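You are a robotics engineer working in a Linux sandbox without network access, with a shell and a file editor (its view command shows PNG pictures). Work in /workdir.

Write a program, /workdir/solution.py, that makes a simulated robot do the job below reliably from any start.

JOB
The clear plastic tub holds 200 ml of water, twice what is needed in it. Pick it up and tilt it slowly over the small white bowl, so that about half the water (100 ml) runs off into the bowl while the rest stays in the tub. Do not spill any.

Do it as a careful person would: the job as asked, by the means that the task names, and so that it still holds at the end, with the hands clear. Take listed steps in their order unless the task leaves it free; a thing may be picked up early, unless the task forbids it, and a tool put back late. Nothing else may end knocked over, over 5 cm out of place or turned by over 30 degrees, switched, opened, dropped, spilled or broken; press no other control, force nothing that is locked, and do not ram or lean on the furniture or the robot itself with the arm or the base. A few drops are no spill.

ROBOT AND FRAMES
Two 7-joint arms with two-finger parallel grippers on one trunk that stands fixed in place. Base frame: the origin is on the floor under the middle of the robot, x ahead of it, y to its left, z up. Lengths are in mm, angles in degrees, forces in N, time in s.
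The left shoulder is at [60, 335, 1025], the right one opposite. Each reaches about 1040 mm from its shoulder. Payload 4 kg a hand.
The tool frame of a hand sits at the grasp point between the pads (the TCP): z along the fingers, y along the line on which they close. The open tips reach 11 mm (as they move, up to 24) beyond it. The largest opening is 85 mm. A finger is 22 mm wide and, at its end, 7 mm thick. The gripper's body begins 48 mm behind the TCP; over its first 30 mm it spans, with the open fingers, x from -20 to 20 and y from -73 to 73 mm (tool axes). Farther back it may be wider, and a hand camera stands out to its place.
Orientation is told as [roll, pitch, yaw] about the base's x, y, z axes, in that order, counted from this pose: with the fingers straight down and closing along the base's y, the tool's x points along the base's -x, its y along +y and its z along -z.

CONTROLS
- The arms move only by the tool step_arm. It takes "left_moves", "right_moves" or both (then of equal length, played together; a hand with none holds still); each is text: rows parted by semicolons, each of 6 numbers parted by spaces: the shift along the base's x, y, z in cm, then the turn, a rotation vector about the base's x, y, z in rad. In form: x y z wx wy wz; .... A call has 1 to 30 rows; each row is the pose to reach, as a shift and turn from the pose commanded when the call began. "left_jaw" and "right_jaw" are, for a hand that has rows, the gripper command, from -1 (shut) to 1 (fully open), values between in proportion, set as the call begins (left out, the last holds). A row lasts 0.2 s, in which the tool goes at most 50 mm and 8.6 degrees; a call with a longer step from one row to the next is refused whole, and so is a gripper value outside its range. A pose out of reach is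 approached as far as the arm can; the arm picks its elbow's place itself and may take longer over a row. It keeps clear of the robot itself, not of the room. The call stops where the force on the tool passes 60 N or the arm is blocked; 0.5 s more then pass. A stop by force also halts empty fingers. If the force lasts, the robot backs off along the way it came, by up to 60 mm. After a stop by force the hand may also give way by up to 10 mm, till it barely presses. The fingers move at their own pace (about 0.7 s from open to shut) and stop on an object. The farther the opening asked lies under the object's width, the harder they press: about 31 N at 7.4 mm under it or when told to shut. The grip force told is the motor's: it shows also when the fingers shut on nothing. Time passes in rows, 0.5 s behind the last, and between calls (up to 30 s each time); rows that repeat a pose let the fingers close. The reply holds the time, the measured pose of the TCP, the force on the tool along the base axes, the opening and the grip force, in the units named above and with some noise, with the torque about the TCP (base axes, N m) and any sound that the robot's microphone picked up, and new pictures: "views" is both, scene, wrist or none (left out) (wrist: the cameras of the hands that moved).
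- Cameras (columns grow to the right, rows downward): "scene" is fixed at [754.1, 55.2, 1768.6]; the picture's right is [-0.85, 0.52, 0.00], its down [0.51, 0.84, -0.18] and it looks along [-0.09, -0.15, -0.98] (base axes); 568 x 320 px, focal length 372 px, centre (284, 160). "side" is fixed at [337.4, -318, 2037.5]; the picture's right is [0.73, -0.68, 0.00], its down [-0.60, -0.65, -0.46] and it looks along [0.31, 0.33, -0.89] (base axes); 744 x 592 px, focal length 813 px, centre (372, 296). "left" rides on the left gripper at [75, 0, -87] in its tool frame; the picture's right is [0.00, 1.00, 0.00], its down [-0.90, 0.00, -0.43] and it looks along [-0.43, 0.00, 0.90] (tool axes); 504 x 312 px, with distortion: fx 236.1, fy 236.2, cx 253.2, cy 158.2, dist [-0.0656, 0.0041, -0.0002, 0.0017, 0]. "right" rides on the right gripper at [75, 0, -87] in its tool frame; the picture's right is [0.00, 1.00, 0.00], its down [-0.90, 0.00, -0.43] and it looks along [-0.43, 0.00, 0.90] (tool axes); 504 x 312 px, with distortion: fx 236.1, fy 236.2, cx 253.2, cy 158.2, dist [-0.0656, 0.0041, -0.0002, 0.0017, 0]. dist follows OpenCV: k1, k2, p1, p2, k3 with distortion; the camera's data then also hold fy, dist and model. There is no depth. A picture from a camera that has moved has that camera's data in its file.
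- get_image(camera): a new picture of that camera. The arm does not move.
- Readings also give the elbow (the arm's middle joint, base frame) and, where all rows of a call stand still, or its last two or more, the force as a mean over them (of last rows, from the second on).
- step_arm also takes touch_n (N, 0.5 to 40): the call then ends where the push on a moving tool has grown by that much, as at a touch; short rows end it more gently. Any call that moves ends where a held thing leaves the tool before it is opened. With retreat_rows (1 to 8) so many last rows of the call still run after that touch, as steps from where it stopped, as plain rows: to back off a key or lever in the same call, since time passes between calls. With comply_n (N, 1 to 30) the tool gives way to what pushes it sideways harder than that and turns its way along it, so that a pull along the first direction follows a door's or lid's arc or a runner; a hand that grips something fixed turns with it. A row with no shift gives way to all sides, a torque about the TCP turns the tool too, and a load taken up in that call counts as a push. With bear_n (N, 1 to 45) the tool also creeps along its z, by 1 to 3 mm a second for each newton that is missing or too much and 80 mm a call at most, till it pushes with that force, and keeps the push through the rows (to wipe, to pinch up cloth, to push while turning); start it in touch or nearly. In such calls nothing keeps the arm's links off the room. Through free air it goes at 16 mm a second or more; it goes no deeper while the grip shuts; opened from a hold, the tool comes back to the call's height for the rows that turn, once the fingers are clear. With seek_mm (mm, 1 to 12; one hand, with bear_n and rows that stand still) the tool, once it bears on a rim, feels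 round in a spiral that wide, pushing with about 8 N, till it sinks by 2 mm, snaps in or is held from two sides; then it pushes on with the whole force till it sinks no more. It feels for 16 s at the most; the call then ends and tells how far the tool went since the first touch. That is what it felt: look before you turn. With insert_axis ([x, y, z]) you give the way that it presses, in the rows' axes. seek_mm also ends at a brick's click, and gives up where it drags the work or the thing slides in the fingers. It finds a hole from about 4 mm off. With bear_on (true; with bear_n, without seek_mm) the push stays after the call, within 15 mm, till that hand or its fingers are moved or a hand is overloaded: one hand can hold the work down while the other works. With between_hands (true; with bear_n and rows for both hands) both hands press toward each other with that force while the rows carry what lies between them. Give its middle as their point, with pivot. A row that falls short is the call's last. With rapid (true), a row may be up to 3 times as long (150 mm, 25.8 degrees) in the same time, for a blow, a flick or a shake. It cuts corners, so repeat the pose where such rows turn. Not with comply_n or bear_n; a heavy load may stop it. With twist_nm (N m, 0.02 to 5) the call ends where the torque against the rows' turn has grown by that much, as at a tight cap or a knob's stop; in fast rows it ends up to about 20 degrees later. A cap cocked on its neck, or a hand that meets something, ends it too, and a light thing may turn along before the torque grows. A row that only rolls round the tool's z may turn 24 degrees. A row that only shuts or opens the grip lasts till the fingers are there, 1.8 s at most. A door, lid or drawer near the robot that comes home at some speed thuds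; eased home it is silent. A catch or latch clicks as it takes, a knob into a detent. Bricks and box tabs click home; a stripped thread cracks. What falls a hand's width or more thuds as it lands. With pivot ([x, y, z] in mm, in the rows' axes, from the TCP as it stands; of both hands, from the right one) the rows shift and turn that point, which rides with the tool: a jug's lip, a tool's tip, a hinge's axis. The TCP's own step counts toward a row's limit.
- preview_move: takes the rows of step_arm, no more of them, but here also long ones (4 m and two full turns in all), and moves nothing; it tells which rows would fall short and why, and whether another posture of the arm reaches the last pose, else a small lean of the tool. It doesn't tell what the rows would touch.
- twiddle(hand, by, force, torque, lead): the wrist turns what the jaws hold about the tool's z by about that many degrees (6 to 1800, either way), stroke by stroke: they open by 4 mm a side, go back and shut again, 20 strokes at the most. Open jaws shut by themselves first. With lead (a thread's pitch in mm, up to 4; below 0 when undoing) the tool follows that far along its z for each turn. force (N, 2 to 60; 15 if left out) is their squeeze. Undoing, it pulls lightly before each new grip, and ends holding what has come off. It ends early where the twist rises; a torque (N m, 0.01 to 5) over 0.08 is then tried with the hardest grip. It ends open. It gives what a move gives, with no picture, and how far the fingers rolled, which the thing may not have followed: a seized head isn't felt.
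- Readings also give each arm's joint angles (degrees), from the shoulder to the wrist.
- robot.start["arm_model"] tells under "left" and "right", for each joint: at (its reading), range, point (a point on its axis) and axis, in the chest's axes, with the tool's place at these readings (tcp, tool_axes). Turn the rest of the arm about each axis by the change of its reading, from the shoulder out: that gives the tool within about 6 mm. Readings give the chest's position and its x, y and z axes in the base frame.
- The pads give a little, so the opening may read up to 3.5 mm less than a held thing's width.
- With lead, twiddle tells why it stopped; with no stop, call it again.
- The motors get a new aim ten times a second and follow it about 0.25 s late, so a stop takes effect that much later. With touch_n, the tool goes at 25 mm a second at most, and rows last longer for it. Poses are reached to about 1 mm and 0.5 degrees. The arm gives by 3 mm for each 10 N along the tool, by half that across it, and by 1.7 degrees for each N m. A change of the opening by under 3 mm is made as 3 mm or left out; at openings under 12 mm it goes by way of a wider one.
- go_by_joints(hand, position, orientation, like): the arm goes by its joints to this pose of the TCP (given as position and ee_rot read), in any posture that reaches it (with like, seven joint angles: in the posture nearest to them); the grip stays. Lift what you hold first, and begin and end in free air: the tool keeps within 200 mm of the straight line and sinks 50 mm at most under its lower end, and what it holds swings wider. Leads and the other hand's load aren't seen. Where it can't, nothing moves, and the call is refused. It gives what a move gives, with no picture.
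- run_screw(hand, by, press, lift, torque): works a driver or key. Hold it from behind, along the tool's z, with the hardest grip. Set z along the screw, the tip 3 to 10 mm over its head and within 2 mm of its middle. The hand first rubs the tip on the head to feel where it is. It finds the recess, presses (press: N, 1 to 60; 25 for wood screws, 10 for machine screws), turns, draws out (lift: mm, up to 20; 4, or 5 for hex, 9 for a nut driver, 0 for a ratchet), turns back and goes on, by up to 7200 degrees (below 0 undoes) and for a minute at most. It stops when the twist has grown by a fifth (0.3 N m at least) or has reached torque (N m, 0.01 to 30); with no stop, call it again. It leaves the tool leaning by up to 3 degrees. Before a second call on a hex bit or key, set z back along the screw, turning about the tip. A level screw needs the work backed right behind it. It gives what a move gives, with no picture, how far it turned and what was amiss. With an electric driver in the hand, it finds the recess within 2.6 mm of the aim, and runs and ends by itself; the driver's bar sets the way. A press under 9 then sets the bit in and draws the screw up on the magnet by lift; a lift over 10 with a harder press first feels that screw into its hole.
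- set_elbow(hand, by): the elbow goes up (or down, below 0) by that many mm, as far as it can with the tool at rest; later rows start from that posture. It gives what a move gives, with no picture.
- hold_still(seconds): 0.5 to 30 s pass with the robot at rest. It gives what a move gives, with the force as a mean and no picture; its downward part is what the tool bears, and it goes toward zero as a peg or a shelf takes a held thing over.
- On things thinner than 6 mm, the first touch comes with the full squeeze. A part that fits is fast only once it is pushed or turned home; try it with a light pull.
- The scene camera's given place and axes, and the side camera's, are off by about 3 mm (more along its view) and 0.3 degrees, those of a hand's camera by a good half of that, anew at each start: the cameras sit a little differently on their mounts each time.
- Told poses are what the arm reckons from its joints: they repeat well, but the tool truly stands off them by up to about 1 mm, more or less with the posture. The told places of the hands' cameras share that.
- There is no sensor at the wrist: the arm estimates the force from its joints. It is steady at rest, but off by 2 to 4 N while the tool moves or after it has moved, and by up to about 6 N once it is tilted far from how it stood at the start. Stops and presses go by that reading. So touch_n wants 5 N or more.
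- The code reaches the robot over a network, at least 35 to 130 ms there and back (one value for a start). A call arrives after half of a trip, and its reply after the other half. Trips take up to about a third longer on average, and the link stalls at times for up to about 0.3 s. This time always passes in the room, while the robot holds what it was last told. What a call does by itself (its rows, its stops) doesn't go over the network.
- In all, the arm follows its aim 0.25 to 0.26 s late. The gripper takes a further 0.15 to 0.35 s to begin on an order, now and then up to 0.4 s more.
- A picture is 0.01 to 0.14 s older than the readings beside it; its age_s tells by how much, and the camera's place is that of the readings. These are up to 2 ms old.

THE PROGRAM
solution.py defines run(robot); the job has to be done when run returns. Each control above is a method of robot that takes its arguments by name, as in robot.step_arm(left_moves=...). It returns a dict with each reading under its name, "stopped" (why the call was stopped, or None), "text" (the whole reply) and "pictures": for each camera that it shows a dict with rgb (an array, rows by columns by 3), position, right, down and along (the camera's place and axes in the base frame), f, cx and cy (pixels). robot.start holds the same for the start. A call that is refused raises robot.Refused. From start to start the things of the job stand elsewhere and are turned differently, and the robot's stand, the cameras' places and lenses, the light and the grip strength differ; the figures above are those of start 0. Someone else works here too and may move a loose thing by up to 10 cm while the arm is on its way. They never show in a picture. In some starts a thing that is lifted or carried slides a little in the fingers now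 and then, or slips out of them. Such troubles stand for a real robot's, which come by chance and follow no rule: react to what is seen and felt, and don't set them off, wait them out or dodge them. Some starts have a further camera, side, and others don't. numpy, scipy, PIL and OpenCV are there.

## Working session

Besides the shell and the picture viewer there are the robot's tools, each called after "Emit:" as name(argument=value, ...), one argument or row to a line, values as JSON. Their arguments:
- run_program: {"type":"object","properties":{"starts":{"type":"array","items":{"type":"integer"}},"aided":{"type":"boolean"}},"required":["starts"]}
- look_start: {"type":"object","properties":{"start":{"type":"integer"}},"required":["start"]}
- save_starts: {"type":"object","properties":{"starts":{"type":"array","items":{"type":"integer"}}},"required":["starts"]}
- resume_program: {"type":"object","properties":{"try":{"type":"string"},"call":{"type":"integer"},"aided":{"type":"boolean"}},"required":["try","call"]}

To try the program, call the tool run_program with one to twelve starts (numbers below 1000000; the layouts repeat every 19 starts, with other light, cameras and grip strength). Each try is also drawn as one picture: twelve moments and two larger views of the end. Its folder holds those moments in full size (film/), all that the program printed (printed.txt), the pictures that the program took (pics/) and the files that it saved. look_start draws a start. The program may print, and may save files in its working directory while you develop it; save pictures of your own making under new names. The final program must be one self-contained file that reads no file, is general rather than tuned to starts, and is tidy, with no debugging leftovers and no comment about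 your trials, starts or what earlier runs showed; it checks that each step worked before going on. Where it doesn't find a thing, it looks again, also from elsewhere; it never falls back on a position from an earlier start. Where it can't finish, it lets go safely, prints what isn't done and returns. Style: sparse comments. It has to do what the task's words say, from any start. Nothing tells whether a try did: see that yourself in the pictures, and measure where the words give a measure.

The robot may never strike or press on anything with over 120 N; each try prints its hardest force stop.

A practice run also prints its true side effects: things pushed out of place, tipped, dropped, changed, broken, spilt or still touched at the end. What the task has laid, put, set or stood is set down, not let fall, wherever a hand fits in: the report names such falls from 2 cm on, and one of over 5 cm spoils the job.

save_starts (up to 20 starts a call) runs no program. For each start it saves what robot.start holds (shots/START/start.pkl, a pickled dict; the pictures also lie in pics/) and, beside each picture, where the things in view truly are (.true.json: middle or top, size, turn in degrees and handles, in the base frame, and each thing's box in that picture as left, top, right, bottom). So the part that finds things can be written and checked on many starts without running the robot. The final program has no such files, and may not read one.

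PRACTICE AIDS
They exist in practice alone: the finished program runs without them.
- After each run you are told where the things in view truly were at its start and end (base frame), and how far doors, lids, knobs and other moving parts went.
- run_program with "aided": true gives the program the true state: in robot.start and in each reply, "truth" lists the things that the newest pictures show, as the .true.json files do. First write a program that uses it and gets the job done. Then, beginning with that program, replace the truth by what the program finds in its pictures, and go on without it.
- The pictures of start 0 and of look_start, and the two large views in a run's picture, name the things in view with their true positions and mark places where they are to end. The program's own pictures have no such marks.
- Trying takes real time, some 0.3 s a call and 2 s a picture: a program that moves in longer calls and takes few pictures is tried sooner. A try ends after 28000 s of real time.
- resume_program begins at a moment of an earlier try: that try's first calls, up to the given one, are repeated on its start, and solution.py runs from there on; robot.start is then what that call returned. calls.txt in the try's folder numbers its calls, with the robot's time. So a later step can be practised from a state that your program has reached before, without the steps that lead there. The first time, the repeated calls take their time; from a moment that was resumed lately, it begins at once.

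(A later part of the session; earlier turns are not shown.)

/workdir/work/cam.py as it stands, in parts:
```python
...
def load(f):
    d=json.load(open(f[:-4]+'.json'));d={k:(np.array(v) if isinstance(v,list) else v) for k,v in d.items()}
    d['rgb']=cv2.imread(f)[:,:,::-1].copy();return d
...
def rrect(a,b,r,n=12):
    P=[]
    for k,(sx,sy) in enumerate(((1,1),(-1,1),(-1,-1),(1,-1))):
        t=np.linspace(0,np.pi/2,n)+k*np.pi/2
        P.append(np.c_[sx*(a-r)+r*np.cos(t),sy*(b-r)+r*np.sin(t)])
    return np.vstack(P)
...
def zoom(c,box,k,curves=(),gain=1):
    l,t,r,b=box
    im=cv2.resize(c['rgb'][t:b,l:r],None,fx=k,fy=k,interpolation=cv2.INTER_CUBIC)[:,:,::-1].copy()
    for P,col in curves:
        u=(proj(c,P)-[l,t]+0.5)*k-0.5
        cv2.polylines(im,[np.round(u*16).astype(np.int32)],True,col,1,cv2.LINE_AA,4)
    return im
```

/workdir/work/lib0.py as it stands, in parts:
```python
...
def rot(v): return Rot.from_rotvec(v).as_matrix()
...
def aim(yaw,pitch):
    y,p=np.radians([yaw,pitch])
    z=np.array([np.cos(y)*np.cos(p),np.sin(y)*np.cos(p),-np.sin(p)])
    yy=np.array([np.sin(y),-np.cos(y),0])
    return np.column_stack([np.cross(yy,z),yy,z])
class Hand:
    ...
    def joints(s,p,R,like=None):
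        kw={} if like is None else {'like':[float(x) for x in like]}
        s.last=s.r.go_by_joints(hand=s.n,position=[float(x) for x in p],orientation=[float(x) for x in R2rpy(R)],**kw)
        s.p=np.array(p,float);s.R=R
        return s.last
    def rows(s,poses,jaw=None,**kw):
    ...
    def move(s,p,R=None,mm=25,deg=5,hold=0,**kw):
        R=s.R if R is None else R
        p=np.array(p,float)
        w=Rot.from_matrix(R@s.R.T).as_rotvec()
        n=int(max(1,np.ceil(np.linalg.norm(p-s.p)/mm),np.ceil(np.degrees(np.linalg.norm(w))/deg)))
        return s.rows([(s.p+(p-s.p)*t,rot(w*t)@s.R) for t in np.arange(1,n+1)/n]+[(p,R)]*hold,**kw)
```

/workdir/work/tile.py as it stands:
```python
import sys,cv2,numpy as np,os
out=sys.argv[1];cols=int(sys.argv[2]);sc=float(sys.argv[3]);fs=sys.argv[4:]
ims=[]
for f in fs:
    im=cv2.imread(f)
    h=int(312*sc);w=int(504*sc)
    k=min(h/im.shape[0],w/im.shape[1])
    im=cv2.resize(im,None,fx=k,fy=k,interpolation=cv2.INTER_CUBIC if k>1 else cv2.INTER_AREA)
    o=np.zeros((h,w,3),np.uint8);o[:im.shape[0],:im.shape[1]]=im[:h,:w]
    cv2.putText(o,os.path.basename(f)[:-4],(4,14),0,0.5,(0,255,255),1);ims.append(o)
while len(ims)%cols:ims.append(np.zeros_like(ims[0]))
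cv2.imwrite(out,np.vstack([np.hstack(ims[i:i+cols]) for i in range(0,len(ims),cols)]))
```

```bash
cd /workdir; ls -la --time-style=full-iso runs/004_start1 runs/003_start1| head -20; python3 - <<'E'
import sys;sys.path.insert(0,'work')
from lib0 import *
import json
S=np.array([60,335,1025.])
def ok(p,R):return np.linalg.norm(p-309.5*R[:,2]-S)<722
for i in range(19):
    t=json.load(open(f'shots/{i}/pics/000_scene.true.json'))['things'];c=np.array(t[0]['centre']);ph=(t[0]['yaw']+90)%180-90
    ys=np.arange(-100,80)
    def rng(f):
        a=[y for y in ys if f(y)];return (int(a[0]),int(a[-1]))
    def g(y):
        R=aim(y,15);h=np.array([np.cos(np.radians(y)),np.sin(np.radians(y)),0])
        return ok(np.r_[c[:2],872]-12*h,R)
    def pin(y,p):
        R=aim(y,p);h=np.array([np.cos(np.radians(y)),np.sin(np.radians(y)),0])
        return ok(np.r_[c[:2],935]-43*R[:,1]-5*h,R)
    print(i,c[:2],'yaw',ph,'grasp',rng(g),'pinch45',rng(lambda y:pin(y,45)),'pinch35',rng(lambda y:pin(y,35)),'bowl',np.array(t[1]['centre'][:2])-c[:2])
E
```

```text
runs/003_start1:
total 1252
drwxr-xr-x 4 agent agent    4096 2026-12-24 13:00:58.031788010 +0000 .
drwxr-xr-x 5 agent agent    4096 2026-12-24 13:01:42.527789886 +0000 ..
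-rw-r--r-- 1 agent agent     170 1970-01-01 00:00:00.000000000 +0000 calls.txt
drwxr-xr-x 2 agent agent    4096 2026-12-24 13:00:58.023788009 +0000 film
-rw-r--r-- 1 agent agent 1246752 1970-01-01 00:00:00.000000000 +0000 film.png
drwxr-xr-x 2 agent agent    4096 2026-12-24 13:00:35.200149203 +0000 pics
-rw-r--r-- 1 agent agent    2183 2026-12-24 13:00:35.207787047 +0000 printed.txt
-rw-r--r-- 1 agent agent    4443 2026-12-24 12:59:53.190115616 +0000 solution.py

runs/004_start1:
total 13928
drwxr-xr-x 4 agent agent     4096 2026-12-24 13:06:09.359801141 +0000 .
drwxr-xr-x 5 agent agent     4096 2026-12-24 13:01:42.527789886 +0000 ..
-rw-r--r-- 1 agent agent      916 1970-01-01 00:00:00.000000000 +0000 calls.txt
drwxr-xr-x 2 agent agent     4096 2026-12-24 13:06:09.331801140 +0000 film
-rw-r--r-- 1 agent agent  1605711 1970-01-01 00:00:00.000000000 +0000 film.png
-rw-r--r-- 1 agent agent 12614164 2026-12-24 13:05:55.323800549 +0000 log.pkl
drwxr-xr-x 2 agent agent     4096 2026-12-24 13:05:55.274005658 +0000 pics
0 [861.  96.] yaw 59.0 grasp (-74, 40) pinch45 (-55, 44) pinch35 (-61, 47) bowl [ -52. -233.]
1 [879.  89.] yaw -7.0 grasp (-70, 37) pinch45 (-50, 38) pinch35 (-57, 43) bowl [   9. -125.]
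2 [810.  78.] yaw 49.0 grasp (-83, 45) pinch45 (-68, 52) pinch35 (-73, 54) bowl [  22. -162.]
3 [782.  56.] yaw 80.0 grasp (-89, 46) pinch45 (-75, 55) pinch35 (-79, 55) bowl [  59. -146.]
4 [888. 163.] yaw 0.0 grasp (-67, 44) pinch45 (-47, 46) pinch35 (-54, 50) bowl [ -35. -153.]
5 [846.  63.] yaw 20.0 grasp (-77, 39) pinch45 (-59, 42) pinch35 (-65, 45) bowl [   9. -153.]
6 [872.  68.] yaw 83.0 grasp (-72, 35) pinch45 (-51, 37) pinch35 (-59, 41) bowl [  70. -161.]
7 [847. 104.] yaw -31.0 grasp (-76, 43) pinch45 (-59, 48) pinch35 (-64, 51) bowl [ -28. -167.]
8 [908. 158.] yaw 38.0 grasp (-63, 40) pinch45 (-41, 40) pinch35 (-50, 45) bowl [  10. -196.]
9 [920. 141.] yaw 72.0 grasp (-61, 36) pinch45 (-37, 34) pinch35 (-47, 40) bowl [ -53. -219.]
10 [841. 128.] yaw -84.0 grasp (-77, 47) pinch45 (-61, 53) pinch35 (-66, 55) bowl [  63. -155.]
11 [912. 154.] yaw -8.0 grasp (-63, 39) pinch45 (-40, 38) pinch35 (-49, 44) bowl [ -27. -225.]
12 [814. 142.] yaw -70.0 grasp (-81, 52) pinch45 (-67, 60) pinch35 (-71, 61) bowl [  30. -149.]
13 [849. 141.] yaw 76.0 grasp (-75, 47) pinch45 (-58, 53) pinch35 (-64, 55) bowl [  61. -185.]
14 [833. 148.] yaw -88.0 grasp (-78, 50) pinch45 (-63, 57) pinch35 (-67, 59) bowl [  34. -232.]
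15 [867.  28.] yaw -45.0 grasp (-73, 31) pinch45 (-51, 31) pinch35 (-59, 37) bowl [  16. -163.]
16 [870. 193.] yaw -75.0 grasp (-69, 49) pinch45 (-52, 54) pinch35 (-58, 57) bowl [  31. -188.]
17 [910. 124.] yaw 58.0 grasp (-64, 36) pinch45 (-41, 35) pinch35 (-49, 40) bowl [ -26. -169.]
18 [859. 208.] yaw -11.0 grasp (-71, 53) pinch45 (-54, 58) pinch35 (-59, 60) bowl [ -17. -232.]
```

```bash
cd /workdir; cat > work/vol.py <<'E'
import numpy as np
g=np.arange(-45,45,1.)+.5
X,Y,Z=np.meshgrid(g,g[12:-12],np.arange(2,134.6,1.)+.5,indexing='ij')
A=np.interp(Z,[0,50,117,118,135],[38.8,40.2,42.0,43,43.4]);B=A-14;r=15.5
ins=np.hypot(np.maximum(abs(X)-A+r,0),np.maximum(abs(Y)-B+r,0))<r
P=np.c_[X[ins],Y[ins],Z[ins]]
from cam import rrect
rim=np.c_[rrect(43.4,29.4,16),np.full(48,134.6)]
def keep(al,th,head=0):
    a,t=np.radians([al,th]);up=np.array([-np.sin(a)*np.sin(t),np.cos(a)*np.sin(t),np.cos(t)])
    return np.clip((rim@up).min()+head-P@up+.5,0,1).sum()/1000
def level(h):return np.clip(h-P[:,2]+.5,0,1).sum()/1000
if __name__=='__main__':
    print([(h,round(level(h))) for h in(25,30.4,50.2,55,117.6)])
    for al in(0,15,30,45):
      for head in(0,1.5):print(al,head,[(t,round(keep(al,t,head))) for t in range(64,85,2)])
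E
cd work; python3 vol.py
```

```text
[(25, 85), (30.4, 106), (50.2, 185), (55, 204), (117.6, 472)]
0 0 [(64, 292), (66, 270), (68, 244), (70, 216), (72, 189), (74, 162), (76, 136), (78, 111), (80, 86), (82, 61), (84, 38)]
0 1.5 [(64, 306), (66, 285), (68, 260), (70, 233), (72, 205), (74, 178), (76, 152), (78, 126), (80, 101), (82, 76), (84, 53)]
15 0 [(64, 236), (66, 209), (68, 182), (70, 156), (72, 130), (74, 105), (76, 81), (78, 59), (80, 40), (82, 23), (84, 11)]
15 1.5 [(64, 250), (66, 224), (68, 197), (70, 170), (72, 143), (74, 118), (76, 93), (78, 70), (80, 49), (82, 31), (84, 17)]
30 0 [(64, 196), (66, 170), (68, 145), (70, 120), (72, 97), (74, 76), (76, 57), (78, 41), (80, 27), (82, 16), (84, 8)]
30 1.5 [(64, 209), (66, 183), (68, 158), (70, 133), (72, 109), (74, 86), (76, 66), (78, 49), (80, 34), (82, 22), (84, 12)]
45 0 [(64, 174), (66, 151), (68, 128), (70, 106), (72, 86), (74, 68), (76, 52), (78, 37), (80, 25), (82, 15), (84, 7)]
45 1.5 [(64, 186), (66, 162), (68, 139), (70, 117), (72, 96), (74, 77), (76, 60), (78, 45), (80, 31), (82, 20), (84, 11)]
```

```bash
cd /workdir; cat work/lib0.py > solution.py; cat >> solution.py <<'E'
S=np.array([60,335,1025.])
def reach(p,R):return np.linalg.norm(p-309.5*R[:,2]-S)
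def Rz(a):return rot([0,0,np.radians(a)])
def run(robot):
    T={t['name']:t for t in robot.start['truth']}
    tub=T['food tub'];bowl=T['small bowl']
    c=np.array(tub['centre']);yaw=(tub['yaw']+90)%180-90
    b=np.array(bowl['centre'])
    al,rate,end,lz,past={872:(0,.25,82,892,10),920:(30,.3,74,880,5),861:(0,.8,82,892,10)}[int(c[0])]
    L=Hand(robot,'left');Rt=Hand(robot,'right')
    def note(r,tag):
        t=[x for x in r.get('truth',[]) if x['name']=='food tub']
        print('##',tag,r.get('time_s'),*[r.get('left_'+k) for k in('position','ft_force','gripper_width','elbow')],t and (t[0]['centre'],t[0]['yaw'],t[0]['tilt']),[l for l in r['text'].split('\n') if not l.startswith(('left','right','chest','time','taken'))])
        return t and t[0]
    Rr=aim(45,10)
    note(Rt.joints(np.array([b[0],b[1],850])-Rr[:,2]*210,Rr),'joints')
    R=aim(-10,50)
    note(L.joints(np.r_[c[:2],935]-R[:,2]*160,R),'joints')
    note(robot.get_image(camera='left'),'l')
    o=np.r_[c[:2],800]
    if not -55<yaw<35:
        tau=yaw-90 if yaw>0 else yaw+90
        turn=min((25-yaw%180,135-yaw%180),key=lambda d:abs(tau+d+5))
        R=aim(tau,38)
        p=o+Rz(tau)@[12,43.5,135-11]-24*R[:,2]
        note(L.move(p+[0,0,45],R,jaw=-.4,views='wrist'),'above')
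        note(L.move(p,R,mm=5,touch_n=10,views='wrist'),'in')
        note(L.move(p,R,hold=4,jaw=-1,views='wrist'),'pinch')
        up=np.array([0,0,4.])
        P=[(o+up*min(1,k/2)+Rz(turn*t)@(p-o),Rz(turn*t)@R) for k,t in enumerate(np.r_[0,0,0,np.linspace(0,1,int(abs(turn)/2.5))])]
        print('reach',reach(*P[0]),reach(*P[-1]))
        note(L.rows(P,views='wrist'),'turned')
        note(L.move(L.p-up,mm=2),'down')
        note(L.move(L.p,hold=3,jaw=-.4),'open')
        t=note(L.move(L.p+[0,0,50],mm=10,views='wrist'),'up')
        c=np.array(t['centre']);yaw=(t['yaw']+90)%180-90;o=np.r_[c[:2],800]
    R=aim(yaw,15)
    g=o+Rz(yaw)@[-10,0,70]
    L.move(g-R[:,2]*130+[0,0,80],R,jaw=1)
    note(L.move(g-R[:,2]*120,R,views='wrist'),'pre')
    note(L.move(g,R,mm=10),'at')
    note(L.move(g,R,hold=4,jaw=-1),'grip')
    note(L.move(g+[0,0,58],R,mm=5,views='wrist'),'lift')
    Rb=Rz(yaw)
    gt=Rb.T@(g-o);Rt_=Rb.T@R
    lip=np.array([0,-30,135.]) if al==0 else np.array([27.5,-13.5,135])+Rz(al)@[0,-17,0]
    py=-10
    ax=Rz(py+al)
    def pose(th):
        Q=rot(ax[:,0]*np.radians(th))@Rz(py)
        zz=np.interp(th,[0,30,50,end-10,end],[993,973,lz+50,lz+10,lz])
        P=np.array([b[0],b[1],zz])+ax@[0,-past,0]
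        return P+Q@(gt-lip),Q@Rt_
    note(L.move(*pose(0),mm=10,deg=2),'over')
    th=0
    for t2,st,v in ((end-13,3,'none'),(end-4,rate,'wrist'),(end,rate,'wrist')):
        ts=np.linspace(th,t2,int(np.ceil((t2-th)/st))+1)[1:];th=t2
        note(L.rows([pose(t) for t in ts],views=v),f'tilt {t2}')
        if v!='none':robot.get_image(camera='right')
    note(robot.hold_still(seconds=3),'still')
    robot.get_image(camera='right')
    note(L.rows([pose(t) for t in np.linspace(th,0,30)[1:]]),'upright')
    note(L.move(g+[0,0,58],R,mm=10,deg=2),'back')
    note(L.move(g+[0,0,.5],R,mm=5),'down')
    note(L.move(g+[0,0,.5],R,hold=4,jaw=1),'open')
    note(L.move(g-R[:,2]*120,R,mm=15,views='wrist'),'back')
    R=aim(-10,50)
    L.move(L.p+[0,0,100])
    note(L.move(np.r_[b[:2]+[0,30],830]-R[:,2]*130,R,views='wrist'),'top')
E
```

```text
(no output)
```

Emit:
run_program(
  starts=[6,9,0],
  aided=true,
)

```text
start 6: the program ran to its end; ended at 90 s after 31 calls; force stops 0; side effects: spilled 60 ml or g; something was spilt; picture: runs/005_start6/film.png
truly, at the start (base frame, mm): food tub middle [872.0, 68.0, 867.0], turned 83.0 degrees; small bowl middle [942.0, -93.0, 821.0], turned -5.0 degrees
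truly, at the end (base frame, mm): food tub middle [920.0, 49.0, 867.0], turned 159.0 degrees; small bowl middle [948.0, -101.0, 821.0], turned -5.0 degrees; cup peg middle [1042.0, 148.0, 886.0], turned -90.0 degrees; top sink drawer middle [1014.0, 30.0, 666.0], slid to 0.0 (shut 0.0, open 340.0); deep plate middle [1161.0, -45.0, 941.0], turned -86.0 degrees; flask cap middle [1130.0, 103.0, 849.0], turned -90.0 degrees; dish rack middle [1170.0, 32.0, 903.0], turned -90.0 degrees; drip tray middle [1160.0, 31.0, 817.0], turned -90.0 degrees; drip tray spout middle [1152.0, -159.0, 805.0], turned to -0.0 degrees (shut -30.0, open 30.0); deep plate middle [1200.0, -44.0, 943.0], turned -87.0 degrees; vacuum flask middle [1123.0, 160.0, 967.0], turned 153.0 degrees; heater spout middle [1220.0, -267.0, 940.0], turned to 0.0 degrees (shut 0.0, open 16.0); bottle brush middle [1251.0, 192.0, 914.0], turned -22.0 degrees; lid middle [1276.0, -202.0, 928.0], turned -70.0 degrees; washing-up liquid bottle middle [1276.0, -202.0, 866.0], turned -70.0 degrees
truly, parts that move: drip tray spout turns from -30 (shut) to 30 (open) degrees: -0 at the start, -0 to -0 on the way, -0 at the end; top sink drawer slides from 0 (shut) to 340 (open) mm: 0 at the start, 0 to 0 on the way, 0 at the end; heater spout turns from 0 (shut) to 16 (open) degrees: 0 at the start, 0 to 0 on the way, 0 at the end; right burner knob turns from 0 (shut) to 150 (open) degrees: 0 at the start, 0 to 0 on the way, 0 at the end; middle sink drawer slides from 0 (shut) to 340 (open) mm: 0 at the start, 0 to 0 on the way, 0 at the end; water temperature dial turns from -55 (shut) to 55 (open) degrees: -15 at the start, -15 to -15 on the way, -15 at the end
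9, 1299.2] ([872.0, 68.0, 867.0], 83.0, 0) []
## in 17.2 [870.4, 112.0, 938.6] [0.2, 0.9, 4.8] 25.2 [357.0, 180.1, 1282.2] ([872.0, 68.0, 867.0], 83.0, 0) []
## pinch 19.4 [870.4, 111.8, 938.5] [0.8, 0.0, 4.3] 5.7 [357.0, 180.1, 1282.2] ([872.0, 70.0, 868.0], 82.0, 1) []
reach 609.3241706800915 739.9175140667528
## turned 24.6 [835.8, 93.7, 943.0] [1.3, -0.4, 2.5] 4.5 [403.0, 95.0, 1090.1] ([879.0, 75.0, 870.0], 136.0, 6) []
## down 25.6 [835.6, 94.2, 943.4] [2.3, 0.2, 5.9] 4.5 [403.0, 95.0, 1090.1] ([879.0, 75.0, 870.0], 136.0, 6) []
## open 28.3 [835.6, 94.4, 943.8] [1.3, 1.8, 3.7] 26.1 [401.9, 93.9, 1091.2] ([884.0, 77.0, 868.0], 138.0, 1) []
## up 29.5 [834.4, 94.9, 958.4] [-1.5, 0.7, 3.3] 26.1 [402.0, 96.0, 1098.9] ([885.0, 78.0, 867.0], 138.0, 0) []
## pre 36.0 [789.6, 164.0, 870.5] [3.1, 2.7, 4.8] 85.2 [428.0, 337.0, 1230.0] ([885.0, 78.0, 867.0], 138.0, 0) []
## at 38.9 [875.4, 86.0, 839.2] [1.1, 1.5, 5.0] 85.2 [456.0, 291.0, 1162.1] ([885.0, 78.0, 867.0], 138.0, 0) []
## grip 41.1 [875.5, 86.3, 839.8] [1.3, 2.2, 5.3] 56.4 [456.0, 291.0, 1162.9] ([885.0, 78.0, 867.0], 138.0, 0) []
## lift 44.0 [875.8, 85.7, 898.2] [2.4, 2.0, 1.1] 56.4 [437.9, 294.0, 1205.8] ([885.0, 77.0, 926.0], 138.0, 0) []
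## over 48.0 [933.5, -72.0, 897.7] [3.0, 2.1, 1.8] 56.4 [351.1, 33.0, 1092.0] ([947.0, -73.0, 925.0], 170.0, 0) []
## tilt 69 53.1 [940.8, -30.0, 881.7] [2.0, 1.2, 4.4] 56.4 [327.1, 18.0, 933.0] ([950.0, -56.0, 892.0], 170.0, 69) []
## tilt 78 61.4 [940.4, -33.0, 886.5] [1.5, -0.2, 10.8] 56.4 [329.0, 22.1, 924.0] ([949.0, -60.0, 893.0], 170.0, 77) []
## tilt 82 65.2 [940.7, -34.7, 889.4] [1.5, -0.2, 11.8] 56.4 [330.0, 24.1, 921.9] ([950.0, -62.0, 894.0], 170.0, 81) []
## still 68.8 [940.8, -34.3, 889.4] [1.9, -0.3, 11.7] 56.4 [330.1, 24.0, 921.0] ([950.0, -62.0, 894.0], 170.0, 81) []
## upright 75.2 [934.3, -70.0, 898.6] [2.2, 2.8, 1.7] 56.1 [351.1, 33.0, 1091.0] ([947.0, -71.0, 929.0], 170.0, 0) []
## back 79.1 [875.8, 85.6, 897.5] [0.8, 0.7, 3.6] 56.1 [440.2, 315.0, 1206.0] ([883.0, 79.0, 932.0], 138.0, 2) []
## down 82.1 [875.7, 85.4, 839.9] [1.2, 2.7, 2.7] 56.1 [457.1, 315.1, 1162.9] ([883.0, 79.0, 874.0], 138.0, 2) []
## open 84.0 [875.7, 85.4, 839.9] [1.9, 2.0, 4.6] 85.2 [457.1, 315.1, 1162.9] ([885.0, 78.0, 867.0], 139.0, 0) []
## back 86.2 [789.8, 163.4, 871.2] [3.4, 2.7, 4.1] 85.2 [425.1, 366.9, 1232.0] ([885.0, 78.0, 867.0], 139.0, 0) []
## top 90.1 [858.0, -46.6, 898.7] [1.8, 0.0, 1.7] 85.2 [414.9, 178.1, 1191.1] ([920.0, 49.0, 867.0], 159.0, 0) []

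start 9: the program ran to its end; ended at 91 s after 30 calls; force stops 0; side effects: none; picture: runs/005_start9/film.png
truly, at the start (base frame, mm): food tub middle [920.0, 141.0, 867.0], turned -108.0 degrees; small bowl middle [867.0, -78.0, 821.0], turned 122.0 degrees
truly, at the end (base frame, mm): food tub middle [917.0, 142.0, 867.0], turned -47.0 degrees; small bowl middle [867.0, -80.0, 821.0], turned 122.0 degrees; cup peg middle [992.0, 148.0, 886.0], turned -90.0 degrees; top sink drawer middle [964.0, 30.0, 666.0], slid to 0.0 (shut 0.0, open 340.0); deep plate middle [1111.0, -45.0, 941.0], turned -86.0 degrees; flask cap middle [1080.0, 103.0, 849.0], turned -90.0 degrees; dish rack middle [1120.0, 32.0, 903.0], turned -90.0 degrees; drip tray middle [1110.0, 31.0, 817.0], turned -90.0 degrees; vacuum flask middle [1073.0, 160.0, 967.0], turned 153.0 degrees; drip tray spout middle [1102.0, -159.0, 805.0], turned to -0.0 degrees (shut -30.0, open 30.0); deep plate middle [1150.0, -44.0, 943.0], turned -87.0 degrees; right burner knob middle [804.0, 312.0, 625.0], turned to 0.0 degrees (shut 0.0, open 150.0)
truly, parts that move: top sink drawer slides from 0 (shut) to 340 (open) mm: 0 at the start, 0 to 0 on the way, 0 at the end; right burner knob turns from 0 (shut) to 150 (open) degrees: 0 at the start, 0 to 0 on the way, 0 at the end; middle sink drawer slides from 0 (shut) to 340 (open) mm: 0 at the start, 0 to 0 on the way, 0 at the end; heater spout turns from 0 (shut) to 16 (open) degrees: 0 at the start, 0 to 0 on the way, 0 at the end; drip tray spout turns from -30 (shut) to 30 (open) degrees: -0 at the start, -0 to -0 on the way, -0 at the end; spray trigger turns from 0 (shut) to 24 (open) degrees: -0 at the start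, -0 to -0 on the way, -0 at the end
5, 938.3] [-0.2, -0.7, -1.9] 26.0 [407.0, 271.3, 1254.8] ([920.0, 141.0, 867.0], -108.0, 0) []
## pinch 19.1 [926.9, 184.3, 938.7] [-0.5, -1.6, -1.3] 5.5 [407.0, 271.3, 1254.8] ([920.0, 142.0, 868.0], -108.0, 1) []
reach 647.8004374136772 743.4391416148416
## turned 25.3 [883.6, 167.5, 941.3] [1.3, -1.2, -2.5] 5.1 [429.9, 138.0, 1086.9] ([917.0, 144.0, 869.0], -46.0, 2) []
## down 26.2 [884.0, 167.6, 940.4] [-0.1, 0.1, 0.3] 5.1 [420.1, 121.0, 1089.2] ([917.0, 143.0, 868.0], -46.0, 1) []
## open 28.0 [883.6, 168.1, 938.1] [0.0, -1.2, -1.6] 26.0 [416.9, 115.9, 1087.9] ([917.0, 144.0, 867.0], -46.0, 0) []
## up 29.4 [881.9, 168.3, 967.7] [2.2, -2.3, -1.9] 26.0 [428.0, 141.1, 1102.0] ([917.0, 144.0, 867.0], -46.0, 0) []
## pre 36.2 [827.8, 236.1, 880.9] [-0.4, 0.0, -2.0] 85.1 [399.9, 534.0, 1166.0] ([917.0, 144.0, 867.0], -46.0, 0) []
## at 39.1 [907.5, 153.7, 849.3] [-1.7, 1.1, -3.5] 85.1 [456.1, 445.0, 1108.1] ([917.0, 144.0, 867.0], -46.0, 0) []
## grip 41.1 [907.7, 152.7, 849.2] [-1.3, 0.9, -2.9] 56.8 [455.8, 445.1, 1107.1] ([917.0, 143.0, 868.0], -46.0, 0) []
## lift 44.0 [907.8, 153.1, 907.2] [-0.7, 0.7, -6.3] 56.8 [444.9, 443.0, 1149.9] ([917.0, 143.0, 926.0], -46.0, 0) []
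## over 49.2 [826.6, -44.9, 907.1] [-0.6, -0.4, -5.1] 56.8 [383.9, 151.9, 1226.0] ([840.0, -48.0, 925.0], -11.0, 0) []
## tilt 61 54.0 [815.4, -14.2, 888.0] [1.1, -1.6, -5.4] 56.8 [365.0, 98.0, 1198.1] ([833.0, -29.0, 891.0], 4.0, 61) []
## tilt 70 60.5 [815.6, -16.6, 886.1] [1.5, -0.7, -1.5] 56.8 [371.0, 84.0, 1165.9] ([833.0, -31.0, 886.0], 8.0, 70) []
## tilt 74 63.9 [816.6, -18.1, 887.0] [1.0, -2.8, -4.2] 56.8 [373.1, 76.1, 1144.9] ([834.0, -33.0, 885.0], 11.0, 74) []
## still 67.6 [816.5, -18.1, 887.0] [1.1, -2.7, -4.6] 56.8 [373.1, 76.1, 1144.9] ([834.0, -33.0, 885.0], 11.0, 74) []
## upright 74.0 [825.8, -44.9, 906.8] [0.1, 0.3, -4.4] 56.8 [377.0, 141.1, 1228.1] ([839.0, -47.0, 925.0], -11.0, 0) []
## back 78.9 [907.8, 153.0, 906.5] [-1.4, -0.3, -4.0] 56.8 [445.9, 440.9, 1151.1] ([917.0, 143.0, 925.0], -47.0, 0) []
## down 81.9 [907.8, 153.0, 849.3] [-1.1, -0.5, -3.9] 56.8 [456.9, 443.1, 1108.9] ([917.0, 143.0, 868.0], -47.0, 0) []
## open 84.0 [907.8, 152.8, 850.3] [-1.2, 0.3, -3.1] 85.1 [456.9, 443.1, 1108.9] ([917.0, 142.0, 867.0], -47.0, 0) []
## back 86.2 [827.3, 236.4, 880.8] [-0.5, 0.6, -3.4] 85.1 [401.0, 530.0, 1169.1] ([917.0, 142.0, 867.0], -47.0, 0) []
## top 90.6 [782.6, -31.4, 908.4] [0.8, 1.0, -1.5] 85.1 [354.1, 171.2, 1279.9] ([917.0, 142.0, 867.0], -47.0, 0) []

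start 0: the program ran to its end; ended at 91 s after 31 calls; force stops 0; side effects: none; picture: runs/005_start0/film.png
truly, at the start (base frame, mm): food tub middle [861.0, 96.0, 867.0], turned -121.0 degrees; small bowl middle [809.0, -137.0, 821.0], turned -180.0 degrees
truly, at the end (base frame, mm): food tub middle [861.0, 96.0, 867.0], turned -45.0 degrees; small bowl middle [809.0, -137.0, 821.0], turned -180.0 degrees; cup peg middle [942.0, 98.0, 886.0], turned -90.0 degrees; deep plate middle [1061.0, -95.0, 941.0], turned -86.0 degrees; top sink drawer middle [914.0, -20.0, 666.0], slid to 0.0 (shut 0.0, open 340.0); flask cap middle [1030.0, 53.0, 849.0], turned -90.0 degrees; dish rack middle [1070.0, -18.0, 903.0], turned -90.0 degrees; drip tray middle [1060.0, -20.0, 817.0], turned -90.0 degrees; vacuum flask middle [1023.0, 109.0, 967.0], turned 153.0 degrees; drip tray spout middle [1052.0, -210.0, 805.0], turned to -0.0 degrees (shut -30.0, open 30.0); deep plate middle [1100.0, -94.0, 943.0], turned -87.0 degrees
truly, parts that move: drip tray spout turns from -30 (shut) to 30 (open) degrees: -0 at the start, -0 to -0 on the way, -0 at the end; top sink drawer slides from 0 (shut) to 340 (open) mm: 0 at the start, 0 to 0 on the way, 0 at the end; spray trigger turns from 0 (shut) to 24 (open) degrees: -0 at the start, -0 to -0 on the way, -0 at the end; right burner knob turns from 0 (shut) to 150 (open) degrees: 0 at the start, 0 to 0 on the way, 0 at the end; water temperature dial turns from -55 (shut) to 55 (open) degrees: -15 at the start, -15 to -15 on the way, -15 at the end; middle sink drawer slides from 0 (shut) to 340 (open) mm: 0 at the start, 0 to 0 on the way, 0 at the end; heater spout turns from 0 (shut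) to 16 (open) degrees: 0 at the start, 0 to 0 on the way, 0 at the end
# in 16.6 [877.3, 136.9, 937.9] [1.4, -1.2, 0.4] 25.7 [388.9, 231.9, 1267.8] ([861.0, 96.0, 867.0], -121.0, 0) []
## pinch 18.6 [877.2, 137.0, 939.4] [0.3, -2.5, 0.3] 5.3 [387.9, 230.9, 1269.0] ([861.0, 97.0, 868.0], -122.0, 1) []
reach 621.5518924878229 715.4973527895459
## turned 26.5 [824.9, 122.5, 942.4] [-0.9, -0.8, -1.7] 5.3 [353.9, 35.1, 1086.1] ([859.0, 99.0, 870.0], -45.0, 1) []
## down 27.6 [824.9, 122.3, 940.3] [0.3, -0.6, 2.8] 5.3 [351.8, 33.1, 1084.9] ([859.0, 98.0, 868.0], -45.0, 0) []
## open 29.4 [825.3, 121.7, 938.8] [0.0, -0.9, 2.0] 25.9 [355.0, 36.0, 1085.0] ([860.0, 97.0, 867.0], -45.0, 0) []
## up 31.1 [825.3, 122.4, 989.0] [0.8, -2.9, -0.4] 25.9 [364.2, 53.1, 1115.1] ([860.0, 97.0, 867.0], -45.0, 0) []
## pre 38.8 [770.9, 186.1, 901.5] [0.4, -0.8, -0.9] 85.2 [392.0, 482.0, 1234.0] ([860.0, 97.0, 867.0], -45.0, 0) []
## at 41.8 [852.7, 104.7, 870.6] [0.6, -1.4, -1.6] 85.2 [444.1, 419.1, 1172.9] ([860.0, 97.0, 867.0], -45.0, 0) []
## grip 44.0 [852.9, 104.8, 871.0] [0.6, -1.0, 0.0] 57.6 [444.0, 419.8, 1172.0] ([860.0, 97.0, 868.0], -45.0, 0) []
## lift 47.0 [853.1, 104.4, 928.8] [0.2, -2.5, -5.4] 58.1 [426.2, 419.1, 1212.9] ([860.0, 97.0, 922.0], -45.0, 1) []
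## over 52.3 [803.0, -115.3, 927.4] [1.9, -2.2, -2.8] 58.1 [328.0, 74.9, 1225.0] ([813.0, -117.0, 921.0], -10.0, 2) []
## tilt 69 57.5 [810.0, -74.7, 912.4] [0.5, -1.7, -2.7] 58.1 [292.9, 4.1, 1153.7] ([820.0, -63.0, 908.0], -11.0, 68) []
## tilt 78 60.5 [809.9, -75.9, 911.7] [1.6, -1.8, -1.8] 58.1 [291.1, -3.0, 1140.2] ([820.0, -64.0, 909.0], -11.0, 77) []
## tilt 82 62.3 [808.8, -77.7, 913.8] [1.1, -2.5, -1.8] 58.1 [288.9, -4.8, 1135.0] ([819.0, -65.0, 912.0], -11.0, 81) []
## still 66.0 [808.8, -77.5, 913.5] [0.9, -2.5, -1.6] 58.1 [288.9, -4.8, 1135.0] ([819.0, -65.0, 912.0], -11.0, 82) []
## upright 72.7 [802.7, -115.0, 928.8] [1.0, -0.2, -1.9] 58.1 [327.0, 73.9, 1225.1] ([811.0, -117.0, 915.0], -10.0, 1) []
## back 77.9 [852.6, 104.6, 928.1] [0.9, -3.2, -3.4] 58.1 [425.9, 422.0, 1212.1] ([859.0, 98.0, 916.0], -45.0, 2) []
## down 80.9 [854.4, 102.9, 880.3] [0.1, -2.5, 8.1] 58.1 [442.0, 421.1, 1176.9] ([860.0, 96.0, 868.0], -45.0, 1) []
## open 83.3 [854.5, 102.8, 880.2] [1.5, -1.5, 0.3] 85.2 [442.0, 421.1, 1176.9] ([861.0, 96.0, 867.0], -45.0, 0) []
## back 85.7 [771.2, 186.8, 901.3] [2.0, -1.7, -1.2] 85.2 [390.9, 485.7, 1232.0] ([861.0, 96.0, 867.0], -45.0, 0) []
## top 90.9 [727.2, -92.1, 929.3] [0.0, -1.5, 0.8] 85.2 [278.0, 84.0, 1288.0] ([861.0, 96.0, 867.0], -45.0, 0) []
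```

```bash
cd /workdir
python3 work/tile.py work/t.png 5 0.78 $(for s in 6 9 0; do ls runs/005_start$s/pics/*_right.png | tail -3; ls runs/005_start$s/pics/*_left.png | tail -4 | sed -n '1p;4p'; done)
```

```text
(no output)
```

View /workdir/work/t.png

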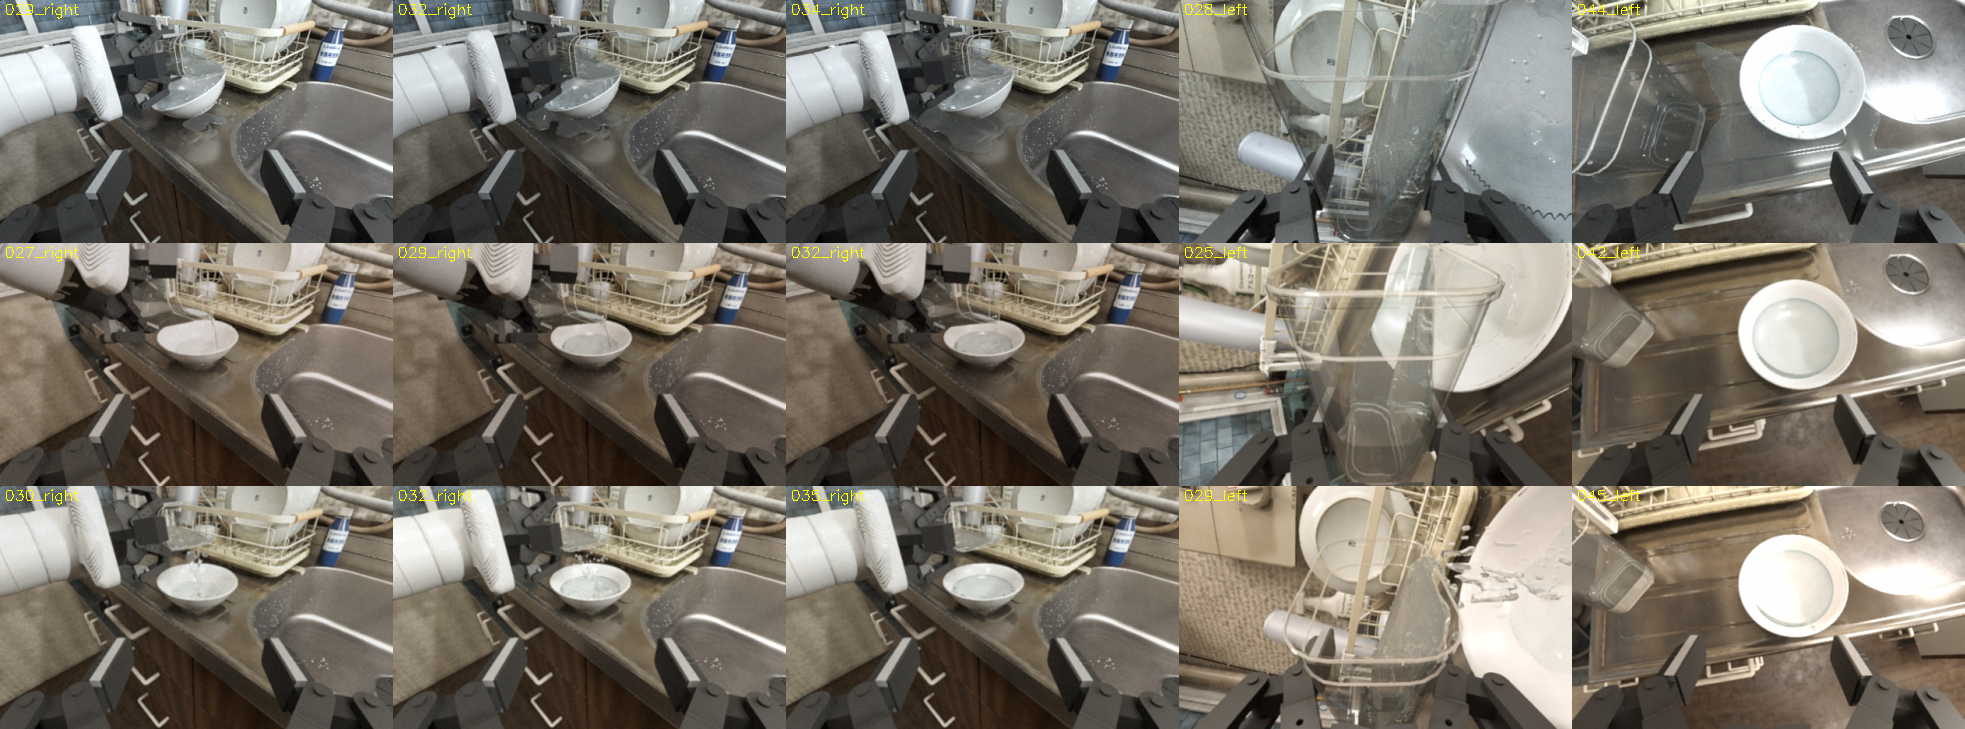

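```bash
cd /workdir; python3 - <<'E'
import sys;sys.path.insert(0,'work')
from cam import *
r=[]
for s,ns,t in((9,(27,29),42),(0,(30,32),45)):
    P=f'runs/005_start{s}/pics/'
    r.append(np.hstack([zoom(load(P+f'{n:03d}_right.png'),(150,20,330,180),3) for n in ns]+[zoom(load(P+f'{t:03d}_left.png'),(140,40,400,200),3)]))
cv2.imwrite('work/t.png',np.vstack(r))
E
```

```text
(no output)
```

View /workdir/work/t.png

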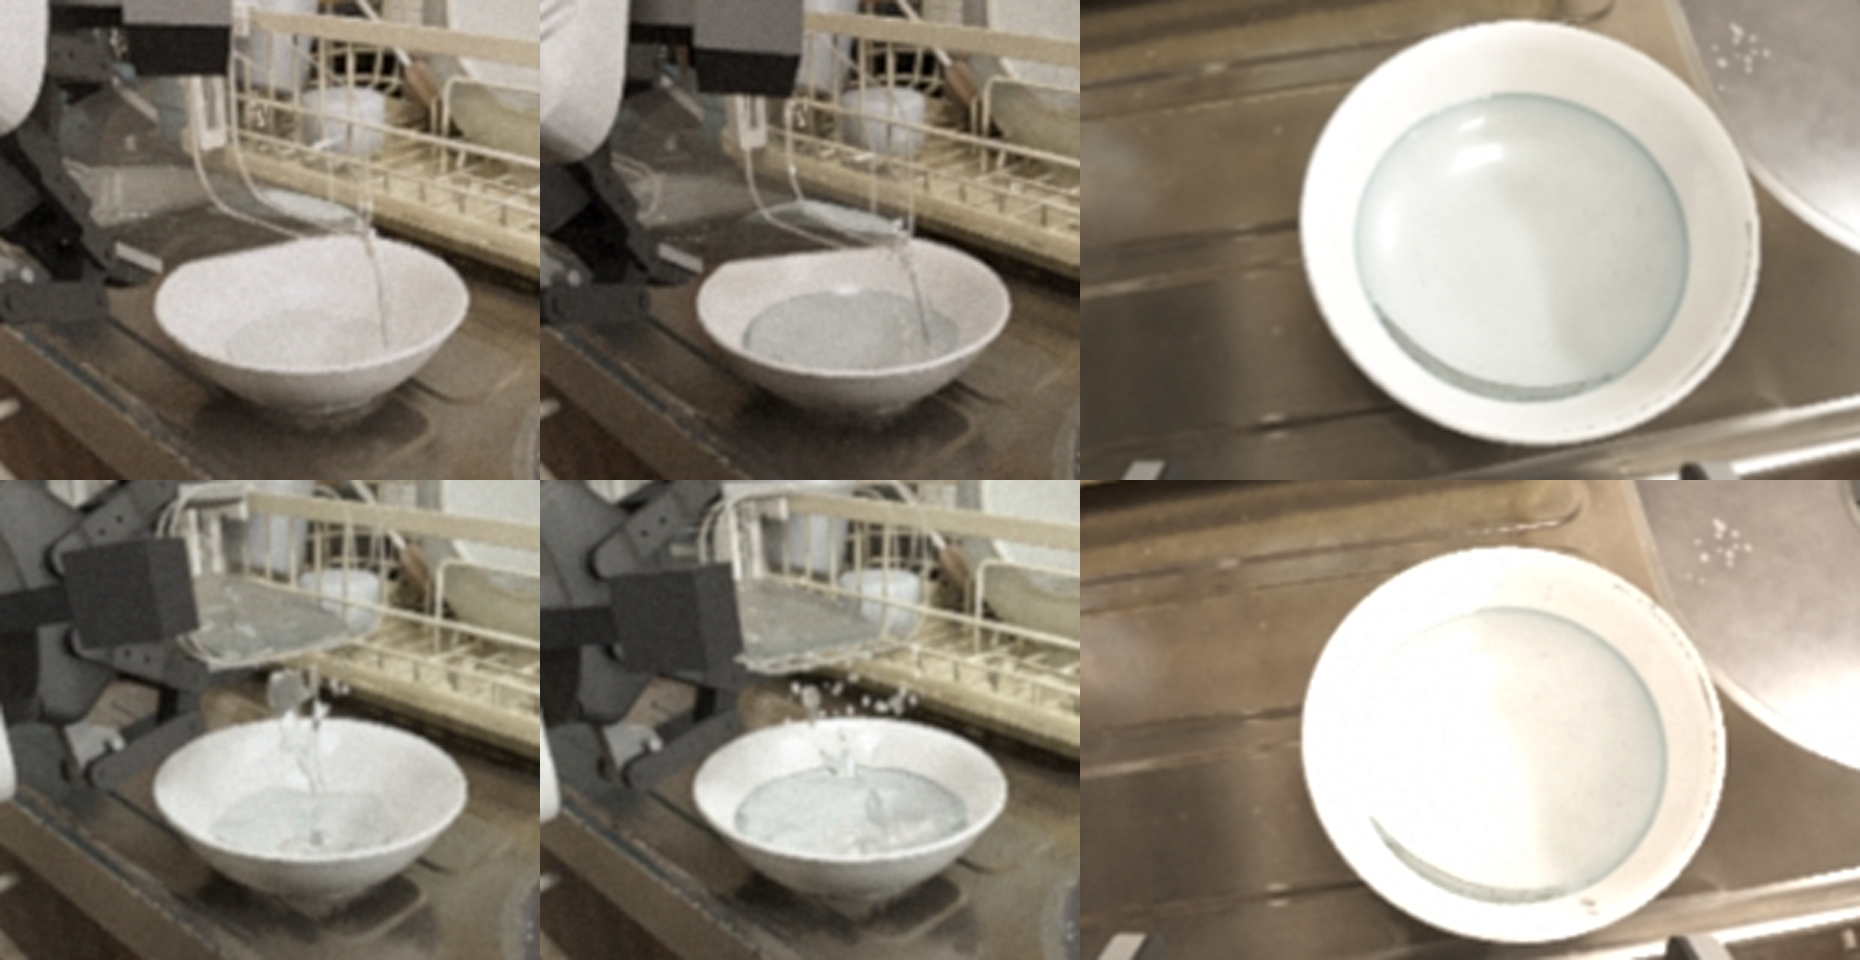

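```bash
cd /workdir
cat work/lib0.py > solution.py; cat >> solution.py <<'E'
def Rz(a):return rot([0,0,np.radians(a)])
def run(robot):
    T={t['name']:t for t in robot.start['truth']}
    tub=T['food tub'];bowl=T['small bowl']
    c=np.array(tub['centre']);yaw=(tub['yaw']+90)%180-90
    b=np.array(bowl['centre'])
    L=Hand(robot,'left');Rt=Hand(robot,'right')
    D={}
    def shot(tag,cam):
        r=robot.get_image(camera=cam);D[tag]=dict(r['pictures'][cam],truth={t['name']:t for t in r['truth'] if t['name'] in('food tub','small bowl')})
    Rt.joints(np.r_[b[:2],800]+[-150,-170,210],aim(52,22))
    R=aim(-15,50)
    L.joints(np.r_[b[:2],800]+[-140,110,290],R)
    shot('survey','left');shot('obs','right');shot('scene','scene')
    if 'side' in robot.start['pictures']:shot('side','side')
    o=np.r_[c[:2],800]
    L.move(o+[-80,20,215],R,mm=40);shot('top','left')
    y=np.clip(yaw,-50,35)
    R=aim(y,15)
    g=o+Rz(y)@[-10,0,70]
    L.move(g-R[:,2]*130+[0,0,90],R,mm=40,deg=7)
    L.move(g-R[:,2]*125,R,mm=40);shot('pre','left')
    L.move(g-R[:,2]*75,R);shot('near','left')
    shot('obs2','right')
    pickle.dump(D,open('data.pkl','wb'))
E
```

```text
(no output)
```

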